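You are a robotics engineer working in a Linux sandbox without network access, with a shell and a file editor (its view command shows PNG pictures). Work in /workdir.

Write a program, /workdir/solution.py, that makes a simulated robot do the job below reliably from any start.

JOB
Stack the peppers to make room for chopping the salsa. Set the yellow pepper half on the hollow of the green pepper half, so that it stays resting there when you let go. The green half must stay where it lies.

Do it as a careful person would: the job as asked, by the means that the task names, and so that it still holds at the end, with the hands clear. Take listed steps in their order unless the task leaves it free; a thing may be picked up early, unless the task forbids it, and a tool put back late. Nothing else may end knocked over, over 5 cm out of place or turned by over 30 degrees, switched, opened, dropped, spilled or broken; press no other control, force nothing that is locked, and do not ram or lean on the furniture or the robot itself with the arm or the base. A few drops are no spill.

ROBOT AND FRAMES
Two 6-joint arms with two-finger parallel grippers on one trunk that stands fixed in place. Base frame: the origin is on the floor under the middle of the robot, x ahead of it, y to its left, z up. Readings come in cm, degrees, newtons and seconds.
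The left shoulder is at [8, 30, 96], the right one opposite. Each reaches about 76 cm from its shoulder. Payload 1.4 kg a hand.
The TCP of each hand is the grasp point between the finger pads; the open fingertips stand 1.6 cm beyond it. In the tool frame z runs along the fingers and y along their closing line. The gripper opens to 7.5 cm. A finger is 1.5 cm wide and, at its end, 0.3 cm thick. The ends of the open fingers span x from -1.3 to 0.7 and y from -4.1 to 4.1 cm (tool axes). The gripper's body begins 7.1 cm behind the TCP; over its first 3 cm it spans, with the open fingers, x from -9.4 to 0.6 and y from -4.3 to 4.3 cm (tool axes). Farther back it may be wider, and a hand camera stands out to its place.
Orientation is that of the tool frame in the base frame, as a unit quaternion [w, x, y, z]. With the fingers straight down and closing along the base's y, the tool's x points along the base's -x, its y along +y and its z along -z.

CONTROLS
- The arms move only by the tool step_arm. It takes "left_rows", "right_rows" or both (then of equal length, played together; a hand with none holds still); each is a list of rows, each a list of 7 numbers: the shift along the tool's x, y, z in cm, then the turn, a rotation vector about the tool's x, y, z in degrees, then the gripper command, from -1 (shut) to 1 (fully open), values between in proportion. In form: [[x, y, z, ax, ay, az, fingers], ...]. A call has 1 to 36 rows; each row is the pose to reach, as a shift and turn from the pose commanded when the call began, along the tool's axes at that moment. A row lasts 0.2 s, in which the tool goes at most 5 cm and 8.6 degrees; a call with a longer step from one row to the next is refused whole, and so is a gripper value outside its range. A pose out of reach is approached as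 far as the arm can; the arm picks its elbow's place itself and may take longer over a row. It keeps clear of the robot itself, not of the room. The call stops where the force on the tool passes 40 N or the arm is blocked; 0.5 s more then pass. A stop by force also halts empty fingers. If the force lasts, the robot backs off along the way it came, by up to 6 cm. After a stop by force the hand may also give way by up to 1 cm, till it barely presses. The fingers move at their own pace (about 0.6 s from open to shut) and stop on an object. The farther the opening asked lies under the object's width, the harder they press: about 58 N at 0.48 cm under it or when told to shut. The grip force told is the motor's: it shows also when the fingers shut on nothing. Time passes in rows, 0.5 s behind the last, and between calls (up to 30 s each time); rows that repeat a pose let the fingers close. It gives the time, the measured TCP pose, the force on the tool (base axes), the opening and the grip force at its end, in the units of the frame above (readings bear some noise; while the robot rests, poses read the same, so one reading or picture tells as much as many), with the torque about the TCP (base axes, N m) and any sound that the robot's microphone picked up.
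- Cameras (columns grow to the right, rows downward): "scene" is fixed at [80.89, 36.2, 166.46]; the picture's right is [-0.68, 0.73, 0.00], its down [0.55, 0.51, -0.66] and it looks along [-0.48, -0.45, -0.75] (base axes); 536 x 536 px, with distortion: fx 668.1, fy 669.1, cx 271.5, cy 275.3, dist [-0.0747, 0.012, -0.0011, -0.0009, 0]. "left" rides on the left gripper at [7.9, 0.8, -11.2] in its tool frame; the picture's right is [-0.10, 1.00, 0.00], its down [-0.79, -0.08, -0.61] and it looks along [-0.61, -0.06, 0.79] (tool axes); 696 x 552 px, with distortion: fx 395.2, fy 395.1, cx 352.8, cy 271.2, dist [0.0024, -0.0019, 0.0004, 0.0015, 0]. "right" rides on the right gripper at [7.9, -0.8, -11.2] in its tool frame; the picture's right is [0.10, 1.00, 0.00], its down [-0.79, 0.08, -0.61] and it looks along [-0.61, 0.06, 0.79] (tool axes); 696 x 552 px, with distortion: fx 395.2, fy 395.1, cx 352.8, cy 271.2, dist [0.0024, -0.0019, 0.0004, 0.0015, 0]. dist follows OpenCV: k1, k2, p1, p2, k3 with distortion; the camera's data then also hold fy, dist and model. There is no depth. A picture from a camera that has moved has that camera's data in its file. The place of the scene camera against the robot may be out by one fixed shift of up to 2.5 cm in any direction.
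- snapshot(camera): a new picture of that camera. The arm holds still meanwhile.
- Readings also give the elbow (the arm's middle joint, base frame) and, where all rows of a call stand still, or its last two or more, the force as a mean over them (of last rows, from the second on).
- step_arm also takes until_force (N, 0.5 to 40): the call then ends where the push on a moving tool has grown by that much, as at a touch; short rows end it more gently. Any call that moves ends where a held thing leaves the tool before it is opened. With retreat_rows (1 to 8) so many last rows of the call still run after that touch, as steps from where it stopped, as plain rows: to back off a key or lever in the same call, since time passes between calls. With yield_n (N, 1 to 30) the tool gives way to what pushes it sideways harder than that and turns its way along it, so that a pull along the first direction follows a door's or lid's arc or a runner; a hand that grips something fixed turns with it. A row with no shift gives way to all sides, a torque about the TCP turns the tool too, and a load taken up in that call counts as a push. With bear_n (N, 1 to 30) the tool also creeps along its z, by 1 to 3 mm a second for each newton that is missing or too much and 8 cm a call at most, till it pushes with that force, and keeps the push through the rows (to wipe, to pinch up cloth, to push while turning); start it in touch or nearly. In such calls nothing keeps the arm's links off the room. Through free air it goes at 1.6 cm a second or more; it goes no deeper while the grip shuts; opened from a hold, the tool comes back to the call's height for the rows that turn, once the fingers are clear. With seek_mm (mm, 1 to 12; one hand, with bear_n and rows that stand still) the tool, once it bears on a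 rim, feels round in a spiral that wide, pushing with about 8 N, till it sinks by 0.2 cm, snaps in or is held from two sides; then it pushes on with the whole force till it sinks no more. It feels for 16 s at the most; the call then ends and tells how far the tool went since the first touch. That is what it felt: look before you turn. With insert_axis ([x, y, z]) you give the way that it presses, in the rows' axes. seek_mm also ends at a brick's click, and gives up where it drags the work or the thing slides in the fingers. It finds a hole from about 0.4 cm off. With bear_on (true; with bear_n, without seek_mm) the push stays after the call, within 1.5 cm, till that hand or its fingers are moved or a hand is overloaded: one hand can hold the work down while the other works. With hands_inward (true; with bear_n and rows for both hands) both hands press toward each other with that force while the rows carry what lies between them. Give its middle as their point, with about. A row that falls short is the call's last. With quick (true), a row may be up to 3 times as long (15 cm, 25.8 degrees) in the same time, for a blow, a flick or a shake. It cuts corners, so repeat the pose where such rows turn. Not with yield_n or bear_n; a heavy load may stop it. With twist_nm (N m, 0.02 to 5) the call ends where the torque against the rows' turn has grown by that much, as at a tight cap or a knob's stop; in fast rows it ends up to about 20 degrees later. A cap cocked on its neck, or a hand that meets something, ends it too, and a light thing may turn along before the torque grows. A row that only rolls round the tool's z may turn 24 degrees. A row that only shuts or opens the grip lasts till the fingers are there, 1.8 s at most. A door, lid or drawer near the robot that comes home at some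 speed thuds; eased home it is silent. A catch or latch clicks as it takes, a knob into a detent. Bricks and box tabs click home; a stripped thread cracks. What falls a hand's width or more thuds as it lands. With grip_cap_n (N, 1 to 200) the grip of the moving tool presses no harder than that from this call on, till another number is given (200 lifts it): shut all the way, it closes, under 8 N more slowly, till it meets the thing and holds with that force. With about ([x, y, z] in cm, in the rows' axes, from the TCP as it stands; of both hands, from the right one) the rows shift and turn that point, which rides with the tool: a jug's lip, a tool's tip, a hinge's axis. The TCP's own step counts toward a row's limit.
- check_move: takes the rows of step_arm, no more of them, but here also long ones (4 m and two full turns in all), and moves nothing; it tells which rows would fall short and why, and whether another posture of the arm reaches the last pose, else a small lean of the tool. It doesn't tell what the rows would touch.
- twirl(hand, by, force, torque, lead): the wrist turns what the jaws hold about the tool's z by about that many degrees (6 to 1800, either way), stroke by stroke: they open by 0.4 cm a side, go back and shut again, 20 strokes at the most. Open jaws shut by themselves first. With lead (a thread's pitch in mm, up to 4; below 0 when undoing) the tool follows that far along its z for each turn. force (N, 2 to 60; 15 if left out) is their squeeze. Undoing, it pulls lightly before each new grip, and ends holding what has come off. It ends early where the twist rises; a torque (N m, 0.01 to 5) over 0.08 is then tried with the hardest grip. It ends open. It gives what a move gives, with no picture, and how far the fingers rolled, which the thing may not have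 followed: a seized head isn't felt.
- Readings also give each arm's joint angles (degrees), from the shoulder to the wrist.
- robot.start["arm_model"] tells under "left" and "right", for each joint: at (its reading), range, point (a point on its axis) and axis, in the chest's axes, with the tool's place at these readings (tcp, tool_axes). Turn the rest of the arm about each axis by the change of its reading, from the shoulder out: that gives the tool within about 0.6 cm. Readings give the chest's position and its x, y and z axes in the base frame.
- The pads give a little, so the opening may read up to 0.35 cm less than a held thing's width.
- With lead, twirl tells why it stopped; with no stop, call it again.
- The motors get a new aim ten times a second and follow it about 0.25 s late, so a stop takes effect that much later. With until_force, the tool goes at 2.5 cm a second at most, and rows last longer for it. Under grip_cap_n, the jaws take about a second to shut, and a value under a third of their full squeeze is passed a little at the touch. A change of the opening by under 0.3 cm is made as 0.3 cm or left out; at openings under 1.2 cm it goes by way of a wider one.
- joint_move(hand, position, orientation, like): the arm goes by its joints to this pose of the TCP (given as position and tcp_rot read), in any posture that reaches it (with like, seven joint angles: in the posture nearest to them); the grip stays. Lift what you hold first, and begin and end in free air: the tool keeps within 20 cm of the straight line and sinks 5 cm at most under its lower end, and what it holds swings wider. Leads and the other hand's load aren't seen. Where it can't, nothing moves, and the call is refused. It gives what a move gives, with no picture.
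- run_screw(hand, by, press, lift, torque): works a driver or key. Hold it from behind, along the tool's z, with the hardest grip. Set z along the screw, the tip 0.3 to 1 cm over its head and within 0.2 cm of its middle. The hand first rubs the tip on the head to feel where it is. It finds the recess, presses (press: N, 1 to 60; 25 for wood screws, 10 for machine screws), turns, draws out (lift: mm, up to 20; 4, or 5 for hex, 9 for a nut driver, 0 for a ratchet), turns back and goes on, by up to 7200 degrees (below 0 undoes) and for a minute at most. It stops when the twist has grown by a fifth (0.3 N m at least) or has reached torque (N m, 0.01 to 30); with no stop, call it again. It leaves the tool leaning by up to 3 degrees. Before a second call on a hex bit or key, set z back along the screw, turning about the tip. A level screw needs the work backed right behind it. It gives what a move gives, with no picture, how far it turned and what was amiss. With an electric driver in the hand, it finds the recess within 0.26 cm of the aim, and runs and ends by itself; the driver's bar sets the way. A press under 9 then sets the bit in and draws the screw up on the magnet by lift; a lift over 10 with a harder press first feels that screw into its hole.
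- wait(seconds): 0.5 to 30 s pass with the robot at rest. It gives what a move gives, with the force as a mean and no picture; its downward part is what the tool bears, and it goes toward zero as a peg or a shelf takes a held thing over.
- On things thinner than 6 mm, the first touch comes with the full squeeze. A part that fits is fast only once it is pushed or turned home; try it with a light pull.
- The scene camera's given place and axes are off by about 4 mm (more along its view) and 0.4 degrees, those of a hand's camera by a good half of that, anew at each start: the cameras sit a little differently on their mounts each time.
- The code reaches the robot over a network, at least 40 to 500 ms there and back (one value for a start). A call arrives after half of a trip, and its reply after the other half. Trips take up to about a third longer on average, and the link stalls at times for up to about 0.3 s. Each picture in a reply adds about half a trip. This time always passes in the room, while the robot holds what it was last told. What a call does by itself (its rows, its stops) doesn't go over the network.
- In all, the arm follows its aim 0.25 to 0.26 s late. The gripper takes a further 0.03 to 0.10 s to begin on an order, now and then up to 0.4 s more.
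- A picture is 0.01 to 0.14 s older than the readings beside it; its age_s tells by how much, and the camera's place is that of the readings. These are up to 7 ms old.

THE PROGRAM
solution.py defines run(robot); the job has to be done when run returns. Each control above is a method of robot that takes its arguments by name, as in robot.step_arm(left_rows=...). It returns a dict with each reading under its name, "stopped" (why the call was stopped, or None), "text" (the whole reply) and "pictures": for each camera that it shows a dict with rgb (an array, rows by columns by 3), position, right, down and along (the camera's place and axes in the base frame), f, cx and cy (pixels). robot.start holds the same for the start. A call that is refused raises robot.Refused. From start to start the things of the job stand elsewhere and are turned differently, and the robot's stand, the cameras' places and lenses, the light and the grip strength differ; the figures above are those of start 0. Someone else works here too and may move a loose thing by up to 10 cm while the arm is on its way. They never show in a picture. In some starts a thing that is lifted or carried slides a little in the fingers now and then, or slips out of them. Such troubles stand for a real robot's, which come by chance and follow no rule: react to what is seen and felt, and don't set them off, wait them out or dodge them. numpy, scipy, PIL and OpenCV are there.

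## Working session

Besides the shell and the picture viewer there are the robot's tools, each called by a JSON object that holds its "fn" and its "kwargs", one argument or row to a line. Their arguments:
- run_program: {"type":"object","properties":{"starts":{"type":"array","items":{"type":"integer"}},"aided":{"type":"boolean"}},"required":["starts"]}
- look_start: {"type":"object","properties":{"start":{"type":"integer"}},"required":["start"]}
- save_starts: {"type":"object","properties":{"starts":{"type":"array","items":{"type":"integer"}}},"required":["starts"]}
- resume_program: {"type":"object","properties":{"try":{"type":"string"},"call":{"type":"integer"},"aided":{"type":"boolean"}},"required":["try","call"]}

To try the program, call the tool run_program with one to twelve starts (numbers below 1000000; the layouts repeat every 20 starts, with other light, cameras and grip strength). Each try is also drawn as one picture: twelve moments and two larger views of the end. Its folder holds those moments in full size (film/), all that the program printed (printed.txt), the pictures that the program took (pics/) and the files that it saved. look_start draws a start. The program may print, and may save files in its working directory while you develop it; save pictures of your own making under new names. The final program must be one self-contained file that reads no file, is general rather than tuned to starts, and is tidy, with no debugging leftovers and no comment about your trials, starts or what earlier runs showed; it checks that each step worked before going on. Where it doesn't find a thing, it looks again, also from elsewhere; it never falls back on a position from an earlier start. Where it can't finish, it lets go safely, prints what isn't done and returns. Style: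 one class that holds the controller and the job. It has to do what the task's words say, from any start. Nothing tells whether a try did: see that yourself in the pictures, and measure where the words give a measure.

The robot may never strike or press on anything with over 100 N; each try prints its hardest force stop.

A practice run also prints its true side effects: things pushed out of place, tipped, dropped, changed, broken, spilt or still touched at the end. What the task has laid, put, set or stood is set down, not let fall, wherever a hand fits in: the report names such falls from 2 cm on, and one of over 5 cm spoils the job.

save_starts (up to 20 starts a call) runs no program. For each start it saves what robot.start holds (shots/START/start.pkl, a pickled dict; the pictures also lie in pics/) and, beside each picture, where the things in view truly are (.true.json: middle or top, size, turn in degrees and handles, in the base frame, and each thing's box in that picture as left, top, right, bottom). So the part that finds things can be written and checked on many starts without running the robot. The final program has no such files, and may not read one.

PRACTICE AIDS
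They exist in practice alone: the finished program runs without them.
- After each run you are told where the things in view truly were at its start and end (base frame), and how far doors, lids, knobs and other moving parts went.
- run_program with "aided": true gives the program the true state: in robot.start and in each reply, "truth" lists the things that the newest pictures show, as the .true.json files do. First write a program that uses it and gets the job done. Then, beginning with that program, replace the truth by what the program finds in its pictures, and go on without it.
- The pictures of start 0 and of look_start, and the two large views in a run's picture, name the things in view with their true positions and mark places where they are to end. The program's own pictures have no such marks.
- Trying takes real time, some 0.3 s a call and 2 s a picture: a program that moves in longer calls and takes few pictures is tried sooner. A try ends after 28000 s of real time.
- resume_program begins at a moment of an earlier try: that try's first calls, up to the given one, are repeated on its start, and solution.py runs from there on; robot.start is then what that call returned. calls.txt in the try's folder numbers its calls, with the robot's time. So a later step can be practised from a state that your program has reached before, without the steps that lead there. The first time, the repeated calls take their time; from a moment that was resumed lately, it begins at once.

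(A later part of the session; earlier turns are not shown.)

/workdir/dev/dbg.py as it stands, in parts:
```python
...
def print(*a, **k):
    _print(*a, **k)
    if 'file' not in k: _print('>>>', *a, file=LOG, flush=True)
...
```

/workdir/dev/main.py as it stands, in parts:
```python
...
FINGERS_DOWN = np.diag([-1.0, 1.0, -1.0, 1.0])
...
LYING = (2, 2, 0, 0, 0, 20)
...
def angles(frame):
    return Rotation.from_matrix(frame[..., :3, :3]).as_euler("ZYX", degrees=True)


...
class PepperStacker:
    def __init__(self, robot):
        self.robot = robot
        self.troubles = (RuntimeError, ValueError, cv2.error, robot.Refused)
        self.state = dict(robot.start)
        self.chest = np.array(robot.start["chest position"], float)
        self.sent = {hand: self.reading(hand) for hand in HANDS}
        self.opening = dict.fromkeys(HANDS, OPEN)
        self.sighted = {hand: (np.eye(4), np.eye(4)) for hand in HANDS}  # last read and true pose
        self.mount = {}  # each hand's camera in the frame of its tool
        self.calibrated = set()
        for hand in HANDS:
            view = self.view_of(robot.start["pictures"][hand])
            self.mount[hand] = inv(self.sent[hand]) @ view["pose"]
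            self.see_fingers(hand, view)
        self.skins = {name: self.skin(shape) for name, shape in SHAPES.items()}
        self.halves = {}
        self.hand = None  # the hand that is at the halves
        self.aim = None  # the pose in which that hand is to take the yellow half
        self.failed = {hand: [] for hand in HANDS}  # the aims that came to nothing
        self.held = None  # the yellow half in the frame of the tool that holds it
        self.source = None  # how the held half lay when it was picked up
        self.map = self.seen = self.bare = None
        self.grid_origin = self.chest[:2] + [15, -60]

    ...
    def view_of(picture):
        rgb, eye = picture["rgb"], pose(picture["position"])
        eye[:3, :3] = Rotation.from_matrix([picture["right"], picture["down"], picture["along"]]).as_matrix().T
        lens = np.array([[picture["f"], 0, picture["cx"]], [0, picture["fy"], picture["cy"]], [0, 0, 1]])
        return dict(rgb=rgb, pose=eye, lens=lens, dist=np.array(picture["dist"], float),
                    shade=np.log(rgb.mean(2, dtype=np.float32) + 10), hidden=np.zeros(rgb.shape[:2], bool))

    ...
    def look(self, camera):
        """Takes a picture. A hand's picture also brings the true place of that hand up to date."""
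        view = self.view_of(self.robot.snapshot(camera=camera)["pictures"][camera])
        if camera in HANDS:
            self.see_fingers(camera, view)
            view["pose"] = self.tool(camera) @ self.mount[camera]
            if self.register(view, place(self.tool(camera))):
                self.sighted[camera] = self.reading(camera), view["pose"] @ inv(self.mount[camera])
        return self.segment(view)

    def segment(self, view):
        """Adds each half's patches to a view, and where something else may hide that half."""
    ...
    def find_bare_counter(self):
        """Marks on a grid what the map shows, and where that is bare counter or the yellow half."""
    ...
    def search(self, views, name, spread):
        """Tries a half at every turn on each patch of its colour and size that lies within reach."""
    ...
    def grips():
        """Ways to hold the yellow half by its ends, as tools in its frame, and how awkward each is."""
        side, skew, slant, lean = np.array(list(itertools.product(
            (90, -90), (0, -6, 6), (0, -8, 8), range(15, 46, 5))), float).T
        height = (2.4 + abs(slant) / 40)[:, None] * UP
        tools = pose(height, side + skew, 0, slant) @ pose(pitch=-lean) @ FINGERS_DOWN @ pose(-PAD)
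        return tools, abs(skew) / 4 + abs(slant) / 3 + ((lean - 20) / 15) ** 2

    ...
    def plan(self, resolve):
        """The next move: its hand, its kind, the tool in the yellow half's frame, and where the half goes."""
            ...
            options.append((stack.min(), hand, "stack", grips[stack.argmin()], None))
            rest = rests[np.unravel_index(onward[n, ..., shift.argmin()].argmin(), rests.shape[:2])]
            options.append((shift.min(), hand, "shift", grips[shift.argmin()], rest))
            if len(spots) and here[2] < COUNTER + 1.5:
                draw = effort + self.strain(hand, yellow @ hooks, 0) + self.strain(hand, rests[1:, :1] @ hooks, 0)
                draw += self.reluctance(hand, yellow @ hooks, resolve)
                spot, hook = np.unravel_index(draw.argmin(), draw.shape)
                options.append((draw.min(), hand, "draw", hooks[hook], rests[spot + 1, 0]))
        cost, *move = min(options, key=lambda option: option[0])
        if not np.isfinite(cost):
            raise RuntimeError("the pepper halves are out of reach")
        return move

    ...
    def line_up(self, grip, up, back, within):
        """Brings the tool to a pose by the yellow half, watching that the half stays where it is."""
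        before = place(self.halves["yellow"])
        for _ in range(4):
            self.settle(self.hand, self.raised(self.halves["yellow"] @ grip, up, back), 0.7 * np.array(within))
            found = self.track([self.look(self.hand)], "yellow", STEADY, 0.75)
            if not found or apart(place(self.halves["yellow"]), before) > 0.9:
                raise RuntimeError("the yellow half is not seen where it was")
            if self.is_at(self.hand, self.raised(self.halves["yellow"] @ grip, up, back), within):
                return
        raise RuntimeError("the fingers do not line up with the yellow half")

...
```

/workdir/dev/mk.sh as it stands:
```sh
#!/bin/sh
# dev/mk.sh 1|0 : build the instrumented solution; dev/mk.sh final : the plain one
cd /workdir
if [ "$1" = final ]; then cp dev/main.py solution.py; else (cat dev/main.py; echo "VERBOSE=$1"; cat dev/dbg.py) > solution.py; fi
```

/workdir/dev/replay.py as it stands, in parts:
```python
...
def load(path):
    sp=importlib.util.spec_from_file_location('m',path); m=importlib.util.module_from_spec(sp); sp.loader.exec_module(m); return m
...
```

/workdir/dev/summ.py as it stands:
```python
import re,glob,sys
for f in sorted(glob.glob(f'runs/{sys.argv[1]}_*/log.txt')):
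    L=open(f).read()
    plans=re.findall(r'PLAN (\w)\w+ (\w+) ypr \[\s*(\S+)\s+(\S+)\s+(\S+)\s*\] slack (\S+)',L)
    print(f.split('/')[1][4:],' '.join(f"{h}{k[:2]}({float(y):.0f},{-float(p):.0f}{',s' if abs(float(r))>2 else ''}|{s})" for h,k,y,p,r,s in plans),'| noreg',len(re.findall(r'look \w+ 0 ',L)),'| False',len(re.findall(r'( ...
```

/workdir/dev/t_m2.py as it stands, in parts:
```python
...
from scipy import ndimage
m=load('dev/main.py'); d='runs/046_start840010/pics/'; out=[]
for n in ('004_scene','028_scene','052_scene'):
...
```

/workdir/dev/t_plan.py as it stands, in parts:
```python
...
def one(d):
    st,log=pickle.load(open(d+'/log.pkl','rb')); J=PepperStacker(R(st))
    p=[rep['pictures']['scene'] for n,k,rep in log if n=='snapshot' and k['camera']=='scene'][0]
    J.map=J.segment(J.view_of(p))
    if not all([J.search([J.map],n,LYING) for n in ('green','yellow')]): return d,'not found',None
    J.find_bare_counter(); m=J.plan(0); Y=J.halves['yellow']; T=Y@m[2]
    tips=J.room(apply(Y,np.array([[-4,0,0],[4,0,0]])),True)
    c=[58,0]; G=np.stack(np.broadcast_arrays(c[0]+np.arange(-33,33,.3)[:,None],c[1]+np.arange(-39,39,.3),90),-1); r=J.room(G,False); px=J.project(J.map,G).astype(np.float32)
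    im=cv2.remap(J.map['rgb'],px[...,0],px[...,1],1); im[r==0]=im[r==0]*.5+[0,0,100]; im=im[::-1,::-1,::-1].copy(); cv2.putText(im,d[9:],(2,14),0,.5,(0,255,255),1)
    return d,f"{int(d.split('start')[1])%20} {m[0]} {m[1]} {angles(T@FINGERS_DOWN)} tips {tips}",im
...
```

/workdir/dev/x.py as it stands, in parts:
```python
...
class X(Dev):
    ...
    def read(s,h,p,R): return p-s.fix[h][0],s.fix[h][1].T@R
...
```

```bash
cd /workdir && cat > dev/t_slant.py <<'EOF'
import pickle,glob,sys,re
from multiprocessing import Pool
src=open('dev/main.py').read()
src=src.replace("abs(slant) / 3 +","abs(slant) * K[0] +").replace("        cost, *move = min(options","        self.opts=options\n        cost, *move = min(options")
K=[1/3]
exec(src); cv2.setNumThreads(1)
np.set_printoptions(precision=1,suppress=True)
class R:
    Refused=KeyError
    def __init__(s,st): s.start=st
def one(d):
    st,log=pickle.load(open(d+'/log.pkl','rb')); J=PepperStacker(R(st))
    p=[rep['pictures']['scene'] for n,k,rep in log if n=='snapshot' and k['camera']=='scene'][0]
    J.map=J.segment(J.view_of(p))
    if not all([J.search([J.map],n,LYING) for n in ('green','yellow')]): return d,'not found'
    J.find_bare_counter(); out=f"{int(d.split('start')[1])%20:2d} "
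    for k in (1/3,1,100):
        K[0]=k
        try:
            m=J.plan(0); T=J.halves['yellow']@m[2]; c=min(o[0] for o in J.opts)
            out+=f"| {m[0][0]} {m[1]} {angles(T@FINGERS_DOWN)} c={c:.1f} "
        except RuntimeError as e: out+='| none '
    return d,out
with Pool(2) as p: res=p.map(one,sys.argv[1:])
for d,t in sorted(res,key=lambda r:r[1][:2]): print(d[5:].ljust(16),t)
EOF
python dev/t_slant.py $(ls -d runs/038_* runs/039_* runs/040_* runs/041_* runs/047_* runs/042_*| while read d; do [ -f $d/log.pkl ] && echo $d; done) 2>&1 | cut -c1-200
```

```text
038_start620      0 | r draw [-32.1   0.   40. ] c=9.5 | r draw [-32.1   0.   40. ] c=9.5 | r draw [-32.1   0.   40. ] c=9.5 
039_start600      0 | l shift [-87.5 -35.    0. ] c=7.4 | l shift [-87.5 -35.    0. ] c=7.4 | l shift [-87.5 -35.    0. ] c=7.4 
039_start620      0 | r draw [-32.1   0.   40. ] c=9.5 | r draw [-32.1   0.   40. ] c=9.5 | r draw [-32.1   0.   40. ] c=9.5 
041_start1700     0 | l shift [-86.3 -35.    0. ] c=7.5 | l shift [-86.3 -35.    0. ] c=7.5 | l shift [-86.3 -35.    0. ] c=7.5 
042_start1800     0 | r draw [-33.1   0.   40. ] c=9.4 | r draw [-33.1   0.   40. ] c=9.4 | r draw [-33.1   0.   40. ] c=9.4 
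038_start581      1 | l stack [ 24.8 -30.    0. ] c=0.4 | l stack [ 24.8 -30.    0. ] c=0.4 | l stack [ 24.8 -30.    0. ] c=0.4 
040_start1701     1 | l stack [-77.8 -40.    0. ] c=2.5 | l stack [-77.8 -40.    0. ] c=2.5 | l stack [-77.8 -40.    0. ] c=2.5 
047_start1901     1 | l stack [-84.1 -34.6   9.7] c=3.8 | l stack [-72.5 -45.   -0. ] c=5.0 | l stack [-72.5 -45.   -0. ] c=5.0 
040_start1702     2 | l stack [-27.2 -45.   -0. ] c=2.8 | l stack [-27.2 -45.   -0. ] c=2.8 | l stack [-27.2 -45.   -0. ] c=2.8 
042_start1802     2 | l stack [-29.3 -45.    0. ] c=2.8 | l stack [-29.3 -45.    0. ] c=2.8 | l stack [-29.3 -45.    0. ] c=2.8 
038_start543      3 | l draw [ 85.1   0.  -40. ] c=11.8 | l draw [ 85.1   0.  -40. ] c=11.8 | l draw [ 85.1   0.  -40. ] c=11.8 
039_start623      3 | l draw [ 85.6  -0.  -40. ] c=11.8 | l draw [ 85.6  -0.  -40. ] c=11.8 | l draw [ 85.6  -0.  -40. ] c=11.8 
040_start1703     3 | l draw [ 86.1  -0.  -40. ] c=11.9 | l draw [ 86.1  -0.  -40. ] c=11.9 | l draw [ 86.1  -0.  -40. ] c=11.9 
042_start1803     3 | l draw [ 84.2  -0.  -40. ] c=11.8 | l draw [ 84.2  -0.  -40. ] c=11.8 | l draw [ 84.2  -0.  -40. ] c=11.8 
040_start1704     4 | l stack [-27.1 -30.    0. ] c=0.4 | l stack [-27.1 -30.    0. ] c=0.4 | l stack [-27.1 -30.    0. ] c=0.4 
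047_start1904     4 | l stack [-20.4 -30.    0. ] c=0.4 | l stack [-20.4 -30.    0. ] c=0.4 | l stack [-20.4 -30.    0. ] c=0.4 
040_start1705     5 | l stack [-37.9 -40.   -0. ] c=1.8 | l stack [-37.9 -40.   -0. ] c=1.8 | l stack [-37.9 -40.   -0. ] c=1.8 
047_start1905     5 | l stack [ 36.2 -35.    0. ] c=1.5 | l stack [ 36.2 -35.    0. ] c=1.5 | l stack [ 36.2 -35.    0. ] c=1.5 
039_start166      6 | l shift [  1.2 -20.   -0. ] c=4.9 | l shift [  1.2 -20.   -0. ] c=4.9 | l shift [  1.2 -20.   -0. ] c=4.9 
040_start1706     6 | l stack [  4.5 -45.    0. ] c=3.7 | l stack [  4.5 -45.    0. ] c=3.7 | l stack [  4.5 -45.    0. ] c=3.7 
041_start1706     6 | l stack [  4.5 -45.    0. ] c=3.7 | l stack [  4.5 -45.    0. ] c=3.7 | l stack [  4.5 -45.    0. ] c=3.7 
041_start1726     6 | l stack [  1.8 -45.   -0. ] c=2.8 | l stack [  1.8 -45.   -0. ] c=2.8 | l stack [  1.8 -45.   -0. ] c=2.8 
041_start1746     6 | l shift [  1.2 -20.    0. ] c=4.9 | l shift [  1.2 -20.    0. ] c=4.9 | l shift [  1.2 -20.    0. ] c=4.9 
042_start1806     6 | l stack [  0.8 -45.    0. ] c=2.8 | l stack [  0.8 -45.    0. ] c=2.8 | l stack [  0.8 -45.    0. ] c=2.8 
038_start507      7 | r draw [-51.5   0.   25. ] c=8.0 | r draw [-51.5   0.   25. ] c=8.0 | r draw [-51.5   0.   25. ] c=8.0 
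038_start547      7 | r draw [127.7   0.  -32. ] c=8.9 | r draw [127.7   0.  -32. ] c=8.9 | r draw [127.7   0.  -32. ] c=8.9 
038_start647      7 | r draw [127.9  -0.  -40. ] c=8.6 | r draw [127.9  -0.  -40. ] c=8.6 | r draw [127.9  -0.  -40. ] c=8.6 
039_start507      7 | r draw [-51.5   0.   25. ] c=8.0 | r draw [-51.5   0.   25. ] c=8.0 | r draw [-51.5   0.   25. ] c=8.0 
039_start567      7 | r draw [-55.5   0.   25. ] c=7.9 | r draw [-55.5   0.   25. ] c=7.9 | r draw [-55.5   0.   25. ] c=7.9 
039_start607      7 | r draw [-59.3   0.   25. ] c=8.2 | r draw [-59.3   0.   25. ] c=8.2 | r draw [-59.3   0.   25. ] c=8.2 
041_start1707     7 | l stack [-98.7 -39.5  10.4] c=5.9 | r draw [136.9   0.  -32. ] c=9.5 | r draw [136.9   0.  -32. ] c=9.5 
042_start1807     7 | l stack [-107.   -44.4   11.2] c=8.2 | r draw [129.9   0.  -32. ] c=9.4 | r draw [129.9   0.  -32. ] c=9.4 
047_start1907     7 | l stack [-107.9  -34.6    9.7] c=5.2 | r draw [-53.3  -0.   25. ] c=8.5 | r draw [-53.3  -0.   25. ] c=8.5 
038_start588      8 | l stack [-83.1 -35.    0. ] c=1.0 | l stack [-83.1 -35.    0. ] c=1.0 | l stack [-83.1 -35.    0. ] c=1.0 
040_start1708     8 | l stack [-80.9 -30.   -0. ] c=0.8 | l stack [-80.9 -30.   -0. ] c=0.8 | l stack [-80.9 -30.   -0. ] c=0.8 
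042_start1808     8 | l stack [-84.5 -35.    0. ] c=1.0 | l stack [-84.5 -35.    0. ] c=1.0 | l stack [-84.5 -35.    0. ] c=1.0 
047_start1908     8 | l stack [-82.5 -35.    0. ] c=1.0 | l stack [-82.5 -35.    0. ] c=1.0 | l stack [-82.5 -35.    0. ] c=1.0 
038_start7009     9 | l stack [  3. -25.   0.] c=0.1 | l stack [  3. -25.   0.] c=0.1 | l stack [  3. -25.   0.] c=0.1 
040_start1709     9 | l stack [ 19.1 -25.   -0. ] c=0.1 | l stack [ 19.1 -25.   -0. ] c=0.1 | l stack [ 19.1 -25.   -0. ] c=0.1 
040_start1710    10 | r stack [  2.9 -45.    0. ] c=2.9 | r stack [  2.9 -45.    0. ] c=2.9 | r stack [  2.9 -45.    0. ] c=2.9 
047_start1910    10 | r stack [ 15.7 -45.    0. ] c=2.8 | r stack [ 15.7 -45.    0. ] c=2.8 | r stack [ 15.7 -45.    0. ] c=2.8 
038_start171     11 | r stack [ 64.3 -25.    0. ] c=0.1 | r stack [ 64.3 -25.    0. ] c=0.1 | r stack [ 64.3 -25.    0. ] c=0.1 
040_start1711    11 | r stack [ 66. -25.   0.] c=0.3 | r stack [ 66. -25.   0.] c=0.3 | r stack [ 66. -25.   0.] c=0.3 
042_start1811    11 | r stack [ 69.8 -30.   -0. ] c=0.4 | r stack [ 69.8 -30.   -0. ] c=0.4 | r stack [ 69.8 -30.   -0. ] c=0.4 
038_start512     12 | r draw [-27.   0.  40.] c=9.4 | r draw [-27.   0.  40.] c=9.4 | r draw [-27.   0.  40.] c=9.4 
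039_start632     12 | r draw [-21.6  -0.   47. ] c=13.2 | r draw [-21.6  -0.   47. ] c=13.2 | r draw [-21.6  -0.   47. ] c=13.2 
041_start1712    12 | r draw [-23.7  -0.   47. ] c=11.7 | r draw [-23.7  -0.   47. ] c=11.7 | r draw [-23.7  -0.   47. ] c=11.7 
042_start1812    12 | r draw [-23.4   0.   40. ] c=10.1 | r draw [-23.4   0.   40. ] c=10.1 | r draw [-23.4   0.   40. ] c=10.1 
040_start1713    13 | l stack [-58.4 -45.    0. ] c=2.8 | l stack [-58.4 -45.    0. ] c=2.8 | l stack [-58.4 -45.    0. ] c=2.8 
042_start1813    13 | l stack [-56.3 -45.    0. ] c=2.8 | l stack [-56.3 -45.    0. ] c=2.8 | l stack [-56.3 -45.    0. ] c=2.8 
047_start1913    13 | l stack [-49.1 -40.    0. ] c=1.8 | l stack [-49.1 -40.    0. ] c=1.8 | l stack [-49.1 -40.    0. ] c=1.8 
038_start574     14 | l stack [-62.1 -45.    0. ] c=3.6 | l stack [-62.1 -45.    0. ] c=3.6 | l stack [-62.1 -45.    0. ] c=3.6 
039_start574     14 | l stack [-62.2 -45.    0. ] c=3.6 | l stack [-62.2 -45.    0. ] c=3.6 | l stack [-62.2 -45.    0. ] c=3.6 
039_start614     14 | l shift [-66.4 -30.    0. ] c=5.9 | l shift [-66.4 -30.    0. ] c=5.9 | l shift [-66.4 -30.    0. ] c=5.9 
041_start1714    14 | l shift [-57.1 -30.    0. ] c=5.7 | l shift [-57.1 -30.    0. ] c=5.7 | l shift [-57.1 -30.    0. ] c=5.7 
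041_start1734    14 | l shift [-54.6 -25.    0. ] c=4.9 | l shift [-54.6 -25.    0. ] c=4.9 | l shift [-54.6 -25.    0. ] c=4.9 
042_start1814    14 | l shift [-60.8 -25.    0. ] c=5.2 | l shift [-60.8 -25.    0. ] c=5.2 | l shift [-60.8 -25.    0. ] c=5.2 
040_start1715    15 | r stack [ 88.3 -30.   -0. ] c=0.5 | r stack [ 88.3 -30.   -0. ] c=0.5 | r stack [ 88.3 -30.   -0. ] c=0.5 
047_start1915    15 | r stack [ 77.7 -30.    0. ] c=0.4 | r stack [ 77.7 -30.    0. ] c=0.4 | r stack [ 77.7 -30.    0. ] c=0.4 
039_start636     16 | l shift [-16.1 -25.    0. ] c=6.4 | l shift [-16.1 -25.    0. ] c=6.4 | l shift [-16.1 -25.    0. ] c=6.4 
041_start1716    16 | l shift [-25. -25.   0.] c=5.5 | l shift [-25. -25.   0.] c=5.5 | l shift [-25. -25.   0.] c=5.5 
041_start1717    17 | l stack [-18.6 -45.    0. ] c=7.2 | l stack [-18.6 -45.    0. ] c=7.2 | l stack [-18.6 -45.    0. ] c=7.2 
042_start1817    17 | l stack [-24.8 -40.   -0. ] c=2.1 | l stack [-24.8 -40.   -0. ] c=2.1 | l stack [-24.8 -40.   -0. ] c=2.1 
047_start1917    17 | l stack [-14.2 -45.    0. ] c=7.6 | l stack [-14.2 -45.    0. ] c=7.6 | l stack [-14.2 -45.    0. ] c=7.6 
038_start598     18 | r draw [126.6   0.  -40. ] c=9.4 | r draw [126.6   0.  -40. ] c=9.4 | r draw [126.6   0.  -40. ] c=9.4 
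041_start1718    18 | r draw [131.3   0.  -40. ] c=9.2 | r draw [131.3   0.  -40. ] c=9.2 | r draw [131.3   0.  -40. ] c=9.2 
039_start659     19 | l stack [-27.4 -45.    0. ] c=2.8 | l stack [-27.4 -45.    0. ] c=2.8 | l stack [-27.4 -45.    0. ] c=2.8 
041_start1719    19 | l stack [-27.7 -40.    0. ] c=1.8 | l stack [-27.7 -40.    0. ] c=1.8 | l stack [-27.7 -40.    0. ] c=1.8 
042_start1819    19 | l stack [-26.9 -45.   -0. ] c=2.8 | l stack [-26.9 -45.   -0. ] c=2.8 | l stack [-26.9 -45.   -0. ] c=2.8 
047_start1919    19 | l stack [-31.9 -45.    0. ] c=2.8 | l stack [-31.9 -45.    0. ] c=2.8 | l stack [-31.9 -45.    0. ] c=2.8 
```

```bash
cd /workdir && cp dev/main.py dev/main_v047.py && sed -i 's|abs(skew) / 4 + abs(slant) / 3 + |abs(skew) / 4 + abs(slant) + |' dev/main.py && grep -n "abs(slant)" dev/main.py && sh dev/mk.sh 1
```

```text
593:        height = (2.4 + abs(slant) / 40)[:, None] * UP
595:        return tools, abs(skew) / 4 + abs(slant) + ((lean - 20) / 15) ** 2
```

{"fn": "run_program", "kwargs": {
  "starts": [2101,2121,2141,2161,2107,2127,2147,2167]
}}

```text
start 2101: the program ran to its end; ended at 374 s after 139 calls; force stops 0; side effects: none; picture: runs/048_start2101/film.png
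truly, at the start (base frame, cm): yellow pepper half middle [53.6, 23.0, 91.5], turned 10.0 degrees; green pepper half middle [45.3, -3.7, 91.8], turned -73.0 degrees; kitchen scale tare button middle [45.8, -73.1, 91.9], slid to -0.0 (shut 0.0, open 0.2); kitchen scale middle [54.0, -67.0, 90.9], turned -86.0 degrees
truly, at the end (base frame, cm): yellow pepper half middle [45.7, -4.0, 94.6], turned 29.0 degrees; green pepper half middle [45.4, -3.8, 91.8], turned -73.0 degrees; kitchen scale tare button middle [45.8, -73.1, 91.9], slid to -0.0 (shut 0.0, open 0.2); kitchen scale middle [54.0, -67.0, 90.9], turned -86.0 degrees; top pan unit pan drawer middle [54.6, -65.4, 77.0], slid to 0.0 (shut 0.0, open 47.5)
truly, parts that move: kitchen scale tare button slides from 0 (shut) to 2 (open) mm: -0 at the start, -0 to -0 on the way, -0 at the end; top pan unit pan drawer slides from 0 (shut) to 475 (open) mm: 0 at the start, 0 to 0 on the way, 0 at the end
A step failed: the yellow half is not seen where it was.
A step failed: the yellow half is not seen where it was.
A step failed: the yellow half is not seen where it was.
A step failed: the yellow half is not seen where it was.
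A step failed: the yellow half is not seen where it was.
A step failed: the yellow half is not seen where it was.
The yellow half rests on the hollow of the green half.

start 2121: the program ran to its end; ended at 65 s after 30 calls; force stops 0; side effects: none; picture: runs/048_start2121/film.png
truly, at the start (base frame, cm): yellow pepper half middle [53.6, 23.0, 91.5], turned 10.0 degrees; green pepper half middle [45.3, -3.7, 91.8], turned -73.0 degrees; kitchen scale tare button middle [45.8, -73.1, 91.9], slid to -0.0 (shut 0.0, open 0.2); kitchen scale middle [54.0, -67.0, 90.9], turned -86.0 degrees
truly, at the end (base frame, cm): yellow pepper half middle [45.8, -4.2, 94.6], turned 15.0 degrees; green pepper half middle [45.4, -3.7, 91.8], turned -73.0 degrees; kitchen scale tare button middle [45.8, -73.1, 91.9], slid to -0.0 (shut 0.0, open 0.2); kitchen scale middle [54.0, -67.0, 90.9], turned -86.0 degrees; top pan unit pan drawer middle [54.6, -65.4, 77.0], slid to 0.0 (shut 0.0, open 47.5)
truly, parts that move: kitchen scale tare button slides from 0 (shut) to 2 (open) mm: -0 at the start, -0 to -0 on the way, -0 at the end; top pan unit pan drawer slides from 0 (shut) to 475 (open) mm: 0 at the start, 0 to 0 on the way, 0 at the end
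The yellow half rests on the hollow of the green half.

start 2141: the program ran to its end; ended at 63 s after 29 calls; force stops 0; side effects: none; picture: runs/048_start2141/film.png
truly, at the start (base frame, cm): yellow pepper half middle [53.6, 23.0, 91.5], turned 10.0 degrees; green pepper half middle [45.3, -3.7, 91.8], turned -73.0 degrees; kitchen scale tare button middle [45.8, -73.1, 91.9], slid to -0.0 (shut 0.0, open 0.2); kitchen scale middle [54.0, -67.0, 90.9], turned -86.0 degrees
truly, at the end (base frame, cm): yellow pepper half middle [45.8, -4.4, 94.6], turned 14.0 degrees; green pepper half middle [45.4, -3.7, 91.8], turned -73.0 degrees; kitchen scale tare button middle [45.8, -73.1, 91.9], slid to -0.0 (shut 0.0, open 0.2); teaspoon middle [46.0, 75.0, 90.7], turned -82.0 degrees; kitchen scale middle [54.0, -67.0, 90.9], turned -86.0 degrees; pastry brush middle [54.0, 77.0, 90.6], turned -75.0 degrees; top pan unit pan drawer middle [54.6, -65.4, 77.0], slid to 0.0 (shut 0.0, open 47.5)
truly, parts that move: kitchen scale tare button slides from 0 (shut) to 2 (open) mm: -0 at the start, -0 to -0 on the way, -0 at the end; top pan unit pan drawer slides from 0 (shut) to 475 (open) mm: 0 at the start, 0 to 0 on the way, 0 at the end
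The yellow half rests on the hollow of the green half.

start 2161: the program ran to its end; ended at 59 s after 29 calls; force stops 0; side effects: none; picture: runs/048_start2161/film.png
truly, at the start (base frame, cm): yellow pepper half middle [53.6, 23.0, 91.5], turned 10.0 degrees; green pepper half middle [45.3, -3.7, 91.8], turned -73.0 degrees; kitchen scale middle [54.0, -67.0, 90.9], turned -86.0 degrees
truly, at the end (base frame, cm): yellow pepper half middle [45.7, -3.9, 94.7], turned 11.0 degrees; green pepper half middle [45.4, -3.8, 91.8], turned -73.0 degrees; kitchen scale tare button middle [45.8, -73.1, 91.9], slid to -0.0 (shut 0.0, open 0.2); kitchen scale middle [54.0, -67.0, 90.9], turned -86.0 degrees; top pan unit pan drawer middle [54.6, -65.4, 77.0], slid to 0.0 (shut 0.0, open 47.5)
truly, parts that move: top pan unit pan drawer slides from 0 (shut) to 475 (open) mm: 0 at the start, 0 to 0 on the way, 0 at the end; kitchen scale tare button slides from 0 (shut) to 2 (open) mm: -0 at the start, -0 to -0 on the way, -0 at the end
The yellow half rests on the hollow of the green half.

start 2107: the program ran to its end; ended at 119 s after 53 calls; force stops 0; side effects: none; picture: runs/048_start2107/film.png
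truly, at the start (base frame, cm): yellow pepper half middle [50.8, 6.8, 91.5], turned 162.0 degrees; green pepper half middle [48.7, -7.5, 91.8], turned 12.0 degrees; pastry brush middle [54.0, 67.0, 90.6], turned -75.0 degrees; kitchen scale middle [54.0, -77.0, 90.9], turned -86.0 degrees
truly, at the end (base frame, cm): yellow pepper half middle [48.7, -7.4, 94.6], turned 125.0 degrees; green pepper half middle [48.7, -7.5, 91.8], turned 12.0 degrees; teaspoon middle [46.0, 65.0, 90.7], turned -82.0 degrees; pastry brush middle [54.0, 67.0, 90.6], turned -75.0 degrees; kitchen scale tare button middle [45.8, -83.1, 91.9], slid to -0.0 (shut 0.0, open 0.2); kitchen scale middle [54.0, -77.0, 90.9], turned -86.0 degrees
truly, parts that move: kitchen scale tare button slides from 0 (shut) to 2 (open) mm: -0 at the start, -0 to -0 on the way, -0 at the end
The yellow half rests on the hollow of the green half.

start 2127: the program ran to its end; ended at 96 s after 47 calls; force stops 0; side effects: none; picture: runs/048_start2127/film.png
truly, at the start (base frame, cm): yellow pepper half middle [50.8, 6.8, 91.5], turned 162.0 degrees; green pepper half middle [48.7, -7.5, 91.8], turned 12.0 degrees; teaspoon middle [46.0, 65.0, 90.7], turned -82.0 degrees; kitchen scale middle [54.0, -77.0, 90.9], turned -86.0 degrees; pastry brush middle [54.0, 67.0, 90.6], turned -75.0 degrees
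truly, at the end (base frame, cm): yellow pepper half middle [48.7, -7.6, 94.6], turned 145.0 degrees; green pepper half middle [48.7, -7.6, 91.8], turned 12.0 degrees; teaspoon middle [46.0, 65.0, 90.7], turned -82.0 degrees; pastry brush middle [54.0, 67.0, 90.6], turned -75.0 degrees; kitchen scale tare button middle [45.8, -83.1, 91.9], slid to -0.0 (shut 0.0, open 0.2); kitchen scale middle [54.0, -77.0, 90.9], turned -86.0 degrees
truly, parts that move: kitchen scale tare button slides from 0 (shut) to 2 (open) mm: -0 at the start, -0 to -0 on the way, -0 at the end
The yellow half rests on the hollow of the green half.

start 2147: the program ran to its end; ended at 110 s after 52 calls; force stops 0; side effects: none; picture: runs/048_start2147/film.png
truly, at the start (base frame, cm): yellow pepper half middle [50.8, 6.8, 91.5], turned 162.0 degrees; green pepper half middle [48.7, -7.5, 91.8], turned 12.0 degrees; kitchen scale tare button middle [45.8, -83.1, 91.9], slid to -0.0 (shut 0.0, open 0.2); pastry brush middle [54.0, 67.0, 90.6], turned -75.0 degrees; kitchen scale middle [54.0, -77.0, 90.9], turned -86.0 degrees
truly, at the end (base frame, cm): yellow pepper half middle [48.9, -7.4, 94.7], turned 154.0 degrees; green pepper half middle [48.7, -7.5, 91.8], turned 11.0 degrees; pastry brush middle [54.0, 67.0, 90.6], turned -75.0 degrees; kitchen scale tare button middle [45.8, -83.1, 91.9], slid to -0.0 (shut 0.0, open 0.2); kitchen scale middle [54.0, -77.0, 90.9], turned -86.0 degrees
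truly, parts that move: kitchen scale tare button slides from 0 (shut) to 2 (open) mm: -0 at the start, -0 to -0 on the way, -0 at the end
The yellow half rests on the hollow of the green half.

start 2167: the program ran to its end; ended at 87 s after 48 calls; force stops 0; side effects: none; picture: runs/048_start2167/film.png
truly, at the start (base frame, cm): yellow pepper half middle [50.8, 6.8, 91.5], turned 162.0 degrees; green pepper half middle [48.7, -7.5, 91.8], turned 12.0 degrees; pastry brush middle [54.0, 67.0, 90.6], turned -75.0 degrees; kitchen scale middle [54.0, -77.0, 90.9], turned -86.0 degrees
truly, at the end (base frame, cm): yellow pepper half middle [48.6, -7.4, 94.6], turned 120.0 degrees; green pepper half middle [48.7, -7.6, 91.8], turned 11.0 degrees; teaspoon middle [46.0, 65.0, 90.7], turned -82.0 degrees; pastry brush middle [54.0, 67.0, 90.6], turned -75.0 degrees; kitchen scale tare button middle [45.8, -83.1, 91.9], slid to -0.0 (shut 0.0, open 0.2); kitchen scale middle [54.0, -77.0, 90.9], turned -86.0 degrees
truly, parts that move: kitchen scale tare button slides from 0 (shut) to 2 (open) mm: -0 at the start, -0 to -0 on the way, -0 at the end
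The yellow half rests on the hollow of the green half.
```

```bash
cd /workdir && python dev/summ.py 048; grep -v "  mv" runs/048_start2101/log.txt | cut -c1-170 | head -120; ls runs/048_start2101/*.jpg
```

```text
start2101 lst(-91,43,s|3.9) lst(-89,43,s|4.7) ldr(-45,0,s|3.2) lst(-85,30,s|3.0) lst(0,30|4.5) lst(-75,45|2.8) lst(-86,39,s|5.2) lst(-3,30|4.5) ldr(58,-0,s|5.0) ldr(57,-0,s|4.9) lst(109,40,s|2.7) lst(-64,30|5.9) lst(-71,35|5.3) | noreg 0 | False 27
start2107 rdr(123,-0,s|4.9) rdr(125,-0,s|5.6) rst(75,25|2.9) rst(75,25|2.5) | noreg 0 | False 0
start2121 lst(-73,40|2.9) lst(-75,45|3.0) | noreg 0 | False 0
start2127 rdr(127,-0,s|4.5) rdr(127,-0,s|3.9) rst(79,25|2.5) rst(77,30|3.2) | noreg 0 | False 0
start2141 lst(-72,45|2.4) lst(-73,40|2.8) | noreg 0 | False 0
start2147 rdr(129,-0,s|3.7) rdr(128,-0,s|4.0) rst(83,30|2.3) rst(83,30|2.0) | noreg 0 | False 0
start2161 lst(-73,45|2.6) lst(-74,40|2.9) | noreg 0 | False 0
start2167 rdr(-55,-0,s|2.6) rdr(-58,-0,s|2.8) rst(60,25|2.9) rst(60,25|2.8) | noreg 0 | False 0
[3|9.2] search green True ['s'] mid [43.61 -6.13 91.8 ] yaw -67 tilt 0 iou [0.9]
[3|9.2] search yellow none
[5|16.3]   look right 999 fix [-1.96 -3.97 -0.14] [-4.39  1.65  2.39] mount [  8.21  -0.68 -11.32]
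[6|22.8] search yellow True ['r', 's'] mid [53.37 22.37 93.02] yaw 35 tilt 36 iou [0.   0.84]
[6|22.8] PLAN left stack ypr [-91.27 -43.34  46.4 ] slack 3.9 
[9|32.8]   look left 999 fix [-2.09 -0.93  0.27] [ 0.94 -0.11  1.13] mount [  7.91   0.98 -11.09]
[9|32.8] track yellow False ['l'] mid [53.37 22.37 93.02] yaw 35 tilt 36 iou [0.42]
>>> A step failed: the yellow half is not seen where it was.
[13|38.8]   look left 999 fix [-2.2  -1.03  0.49] [ 1.17 -0.07  0.86] mount [  7.91   0.98 -11.09]
[16|48.1] track green True ['s'] mid [43.61 -6.15 91.8 ] yaw -67 tilt 0 iou [0.9]
[16|48.1] search yellow none
[19|55.6]   look right 999 fix [-1.87 -3.83 -0.31] [-4.79  1.5   2.06] mount [  8.21  -0.68 -11.32]
[21|63.2] search yellow True ['r', 's'] mid [53.14 21.69 91.72] yaw -148 tilt 33 iou [0.92 0.82]
[21|63.2] PLAN left stack ypr [-89.47 -42.91  42.35] slack 4.7 
[24|73.9]   look left 999 fix [-2.02 -0.93  0.27] [ 1.18 -0.    0.95] mount [  7.91   0.98 -11.09]
[24|73.9] track yellow False ['l'] mid [53.14 21.69 91.72] yaw -148 tilt 33 iou [0.68]
>>> A step failed: the yellow half is not seen where it was.
[28|79.9]   look left 999 fix [-2.06 -1.03  0.33] [ 0.95 -0.05  0.66] mount [  7.91   0.98 -11.09]
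[31|89.2] track green True ['s'] mid [43.6  -6.14 91.8 ] yaw -67 tilt 0 iou [0.9]
[31|89.2] search yellow none
[34|96.6]   look right 999 fix [-1.84 -3.85 -0.33] [-4.66  1.51  2.27] mount [  8.21  -0.68 -11.32]
[36|104.2] search yellow none
[36|104.2] search yellow True ['r'] mid [53.8  23.83 90.34] yaw -166 tilt 9 iou [0.96]
[36|104.2] PLAN left draw ypr [-44.88  -0.    40.  ] slack 3.2 (array([39.99, 15.24, 90.  ]), 170)
[39|114.0]   look left 999 fix [-2.03 -1.8   0.96] [ 1.77 -0.48  0.16] mount [  7.91   0.98 -11.09]
[39|114.0] search yellow False ['l', 's'] mid [51.99 21.24 91.5 ] yaw 170 tilt 0 iou [0.9  0.72]
[39|114.0] search yellow True ['l'] mid [51.99 21.47 91.5 ] yaw 3 tilt 0 iou [0.94]
[39|114.0] PLAN left stack ypr [-85.26 -29.68   9.22] slack 3.0 
[41|120.8]   look left 999 fix [-1.68 -1.05  0.4 ] [ 1.33 -0.19 -0.08] mount [  7.91   0.98 -11.09]
[41|120.8] search yellow False ['l', 's'] mid [51.99 21.47 91.5 ] yaw 3 tilt 0 iou [0.79 0.74]
[41|120.8] search yellow False ['l'] mid [51.99 21.47 91.5 ] yaw 3 tilt 0 iou [0.79]
>>> A step failed: the yellow half is not seen where it was.
[46|134.8] track green True ['s'] mid [43.6  -6.15 91.8 ] yaw -67 tilt 0 iou [0.9]
[46|134.8] search yellow none
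[49|142.2]   look right 999 fix [-1.86 -3.83 -0.34] [-4.61  1.43  2.13] mount [  8.21  -0.68 -11.32]
[51|149.8] search yellow none
[51|149.8] search yellow True ['r'] mid [52.82 22.72 90.92] yaw -91 tilt 5 iou [0.98]
[51|149.8] PLAN left stack ypr [  0.18 -30.     0.  ] slack 4.5 
[53|157.7]   look left 999 fix [-2.18 -1.35  0.57] [ 1.36 -0.12  0.25] mount [  7.91   0.98 -11.09]
[53|157.7] search yellow False ['l', 's'] mid [52.26 21.54 91.5 ] yaw -90 tilt 0 iou [0.86 0.71]
[53|157.7] search yellow True ['l'] mid [52.02 21.52 91.5 ] yaw 9 tilt 0 iou [0.93]
[53|157.7] PLAN left stack ypr [-75.25 -45.     0.  ] slack 2.8 
[55|164.9]   look left 999 fix [-1.71 -1.12  0.18] [ 1.47 -0.16 -0.28] mount [  7.91   0.98 -11.09]
[55|164.9] search yellow False ['l', 's'] mid [52.02 21.52 91.5 ] yaw 9 tilt 0 iou [0.79 0.75]
[55|164.9] search yellow False ['l'] mid [52.02 21.52 91.5 ] yaw 9 tilt 0 iou [0.79]
>>> A step failed: the yellow half is not seen where it was.
[60|178.6] track green True ['s'] mid [43.61 -6.14 91.8 ] yaw -67 tilt 0 iou [0.9]
[60|178.6] search yellow none
[63|186.0]   look right 999 fix [-1.86 -3.85 -0.33] [-4.69  1.46  2.16] mount [  8.21  -0.68 -11.32]
[65|193.5] search yellow True ['r', 's'] mid [53.06 21.59 91.72] yaw -151 tilt 32 iou [0.92 0.82]
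[65|193.5] PLAN left stack ypr [-86.39 -39.1   37.41] slack 5.2 
[68|203.7]   look left 999 fix [-2.03 -0.88  0.31] [ 1.17 -0.03  0.88] mount [  7.91   0.98 -11.09]
[68|203.7] track yellow False ['l'] mid [53.06 21.59 91.72] yaw -151 tilt 32 iou [0.71]
>>> A step failed: the yellow half is not seen where it was.
[72|209.6]   look left 999 fix [-2.08 -1.04  0.47] [1.17 0.08 0.61] mount [  7.91   0.98 -11.09]
[75|218.6] track green True ['s'] mid [43.61 -6.15 91.8 ] yaw -67 tilt 0 iou [0.9]
[75|218.6] search yellow none
[78|226.1]   look right 999 fix [-1.87 -3.83 -0.33] [-4.69  1.43  2.12] mount [  8.21  -0.68 -11.32]
[80|233.7] search yellow none
[80|233.7] search yellow True ['r'] mid [52.98 23.02 90.77] yaw -91 tilt 5 iou [0.98]
[80|233.7] PLAN left stack ypr [ -2.85 -30.     0.  ] slack 4.5 
[82|241.7]   look left 999 fix [-2.19 -1.34  0.6 ] [ 1.5  -0.03  0.42] mount [  7.91   0.98 -11.09]
[82|241.7] search yellow False ['l', 's'] mid [52.26 21.51 91.5 ] yaw -93 tilt 0 iou [0.86 0.71]
[82|241.7] search yellow True ['l'] mid [52.03 21.51 91.5 ] yaw 6 tilt 0 iou [0.93]
[82|241.7] PLAN left draw ypr [ 57.69   0.   -25.  ] slack 5.0 (array([40.03, 24.51, 90.  ]), 6)
[84|248.8]   look left 999 fix [-2.16 -1.67  0.38] [ 1.42 -0.06 -0.11] mount [  7.91   0.98 -11.09]
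[84|248.8] search yellow False ['l', 's'] mid [52.03 21.51 91.5 ] yaw 6 tilt 0 iou [0.93 0.75]
[84|248.8] search yellow True ['l'] mid [52.03 21.51 91.5 ] yaw 5 tilt 0 iou [0.93]
[84|248.8] PLAN left draw ypr [ 56.88   0.   -25.  ] slack 4.9 (array([43.03, 24.51, 90.  ]), 5)
[88|257.0]   look left 999 fix [-2.15 -1.7   0.35] [ 1.62 -0.23  0.03] mount [  7.91   0.98 -11.09]
[88|257.0] track yellow True ['l'] mid [52.   21.49 91.5 ] yaw 6 tilt 0 iou [0.93]
[92|261.8]   look left 999 fix [-2.05 -1.56  0.29] [ 1.9  -0.21  0.43] mount [  7.91   0.98 -11.09]
[92|261.8] track yellow True ['l'] mid [52.04 21.36 91.5 ] yaw 7 tilt 0 iou [0.96]
[97|272.9]   look left 999 fix [-2.46 -1.57  0.41] [ 1.37  0.02 -0.1 ] mount [  7.91   0.98 -11.09]
[99|277.7] track green True ['l', 's'] mid [43.61 -6.15 91.8 ] yaw -67 tilt 0 iou [0.  0.9]
[99|277.7] track yellow False ['l', 's'] mid [43.03 24.51 91.5 ] yaw 5 tilt 0 iou [0.9  0.75]
[99|277.7] search yellow False ['l', 's'] mid [43.03 24.51 91.5 ] yaw 5 tilt 0 iou [0.9  0.75]
[101|283.9]   look left 999 fix [-2.55 -1.27  0.71] [ 1.58 -0.15  0.43] mount [  7.91   0.98 -11.09]
[102|289.1] track yellow False ['l', 's'] mid [43.03 24.51 91.5 ] yaw 5 tilt 0 iou [0.89 0.75]
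[102|289.1] search yellow True ['l', 's'] mid [43.84 24.66 91.81] yaw -23 tilt 45 iou [0.82 0.82]
[102|289.1] PLAN left stack ypr [109.37 -39.91 -54.63] slack 2.7 
[104|295.3]   look left 999 fix [-2.32 -1.95  0.42] [ 1.72 -0.85  0.22] mount [  7.91   0.98 -11.09]
[104|295.3] track yellow False ['l'] mid [43.84 24.66 91.81] yaw -23 tilt 45 iou [0.76]
>>> A step failed: the yellow half is not seen where it was.
[108|303.9] track green True ['s'] mid [43.61 -6.16 91.8 ] yaw -67 tilt 0 iou [0.9]
[108|303.9] search yellow none
[111|311.4]   look right 999 fix [-1.8  -3.85 -0.32] [-4.68  1.44  2.11] mount [  8.21  -0.68 -11.32]
[113|319.1] search yellow none
[113|319.1] search yellow True ['r'] mid [43.92 26.64 90.52] yaw 28 tilt 6 iou [0.94]
[113|319.1] PLAN left stack ypr [-63.6 -30.   -0. ] slack 5.9 
[116|330.0]   look left 999 fix [-2.07 -0.8   0.45] [ 1.52 -0.13  0.03] mount [  7.91   0.98 -11.09]
[116|330.0] search yellow False ['l', 's'] mid [43.25 24.35 91.5 ] yaw 26 tilt 0 iou [0.81 0.76]
[116|330.0] search yellow True ['l'] mid [43.18 24.61 91.5 ] yaw 19 tilt 0 iou [0.86]
[116|330.0] PLAN left stack ypr [-71.34 -35.     0.  ] slack 5.3 
[119|336.0]   look left 999 fix [-1.96 -0.9   0.25] [ 1.72 -0.22 -0.06] mount [  7.91   0.98 -11.09]
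[119|336.0] track yellow True ['l'] mid [43.14 24.62 91.5 ] yaw 19 tilt 0 iou [0.94]
[121|338.8]   look left 999 fix [-1.98 -1.05  0.16] [ 1.59 -0.23 -0.18] mount [  7.91   0.98 -11.09]
[121|338.8] track yellow True ['l'] mid [43.15 24.67 91.5 ] yaw 19 tilt 0 iou [0.94]
[123|342.0]   look left 999 fix [-1.99 -1.05  0.16] [ 1.65 -0.27 -0.26] mount [  7.91   0.98 -11.09]
[123|342.0] track yellow True ['l'] mid [43.02 24.63 91.54] yaw 22 tilt 2 iou [0.95]
[126|346.2]   look left 999 fix [-1.96 -1.05  0.26] [ 1.62 -0.09 -0.31] mount [  7.91   0.98 -11.09]
[126|346.2] track yellow True ['l'] mid [43.16 24.67 96.43] yaw 24 tilt 7 iou [0.95]
[129|353.5]   look left 999 fix [-1.9  -1.68  0.17] [ 2.01 -0.91  0.42] mount [  7.91   0.98 -11.09]
[129|353.5] track yellow True ['l'] mid [43.71  1.39 96.64] yaw 34 tilt 3 iou [0.98]
[131|356.9]   look left 999 fix [-1.85 -1.93  0.1 ] [ 2.03 -1.04  0.57] mount [  7.91   0.98 -11.09]
[131|356.9] track yellow True ['l'] mid [43.88 -6.26 96.75] yaw 35 tilt 3 iou [0.98]
[131|356.9] track green True ['l'] mid [43.54 -6.05 91.8 ] yaw -75 tilt 0 iou [0.96]
[136|364.9]   look left 999 fix [-1.99 -2.11  0.32] [ 1.92 -0.94  0.19] mount [  7.91   0.98 -11.09]
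[139|373.7] track green True ['l', 's'] mid [43.66 -6.06 91.8 ] yaw -72 tilt 0 iou [0.98 0.97]
[139|373.7] track yellow True ['l', 's'] mid [44.06 -6.41 94.53] yaw 30 tilt 16 iou [0.94 0.9 ]
>>> The yellow half rests on the hollow of the green half.
runs/048_start2101/v003.jpg
runs/048_start2101/v006.jpg
runs/048_start2101/v009.jpg
runs/048_start2101/v016.jpg
runs/048_start2101/v021.jpg
runs/048_start2101/v024.jpg
runs/048_start2101/v031.jpg
runs/048_start2101/v036.jpg
runs/048_start2101/v039.jpg
runs/048_start2101/v041.jpg
runs/048_start2101/v046.jpg
runs/048_start2101/v051.jpg
runs/048_start2101/v053.jpg
runs/048_start2101/v055.jpg
runs/048_start2101/v060.jpg
runs/048_start2101/v065.jpg
runs/048_start2101/v068.jpg
runs/048_start2101/v075.jpg
runs/048_start2101/v080.jpg
runs/048_start2101/v082.jpg
runs/048_start2101/v084.jpg
runs/048_start2101/v088.jpg
runs/048_start2101/v092.jpg
runs/048_start2101/v099.jpg
runs/048_start2101/v102.jpg
runs/048_start2101/v104.jpg
runs/048_start2101/v108.jpg
runs/048_start2101/v113.jpg
runs/048_start2101/v116.jpg
runs/048_start2101/v119.jpg
runs/048_start2101/v121.jpg
runs/048_start2101/v123.jpg
runs/048_start2101/v126.jpg
runs/048_start2101/v129.jpg
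runs/048_start2101/v131.jpg
runs/048_start2101/v139.jpg
```

```bash
cd /workdir && cat dev/sheet.py; R=runs/048_start2101; python dev/sheet.py dev/o.png 3 560 $R/v003.jpg $R/v009.jpg $R/v039.jpg $R/v041.jpg $R/v116.jpg $R/v036.jpg
```

```text
import sys, glob, numpy as np, cv2, os
# usage: sheet.py out cols width files...
out,cols,w=sys.argv[1],int(sys.argv[2]),int(sys.argv[3])
ims=[]
for f in sys.argv[4:]:
    im=cv2.imread(f); h=int(w*552/696)
    k=min(w/im.shape[1],h/im.shape[0]); im=cv2.resize(im,None,fx=k,fy=k,interpolation=cv2.INTER_AREA)
    c=np.zeros((h,w,3),np.uint8); c[:im.shape[0],:im.shape[1]]=im[:h,:w]
    p=f.split('/'); cv2.putText(c,(p[1][:16]+' ' if len(p)>2 else '')+p[-1][:-4],(4,16),0,.5,(0,0,255),2); ims.append(c)
while len(ims)%cols: ims.append(np.zeros_like(ims[0]))
cv2.imwrite(out,np.vstack([np.hstack(ims[i:i+cols]) for i in range(0,len(ims),cols)]))
```

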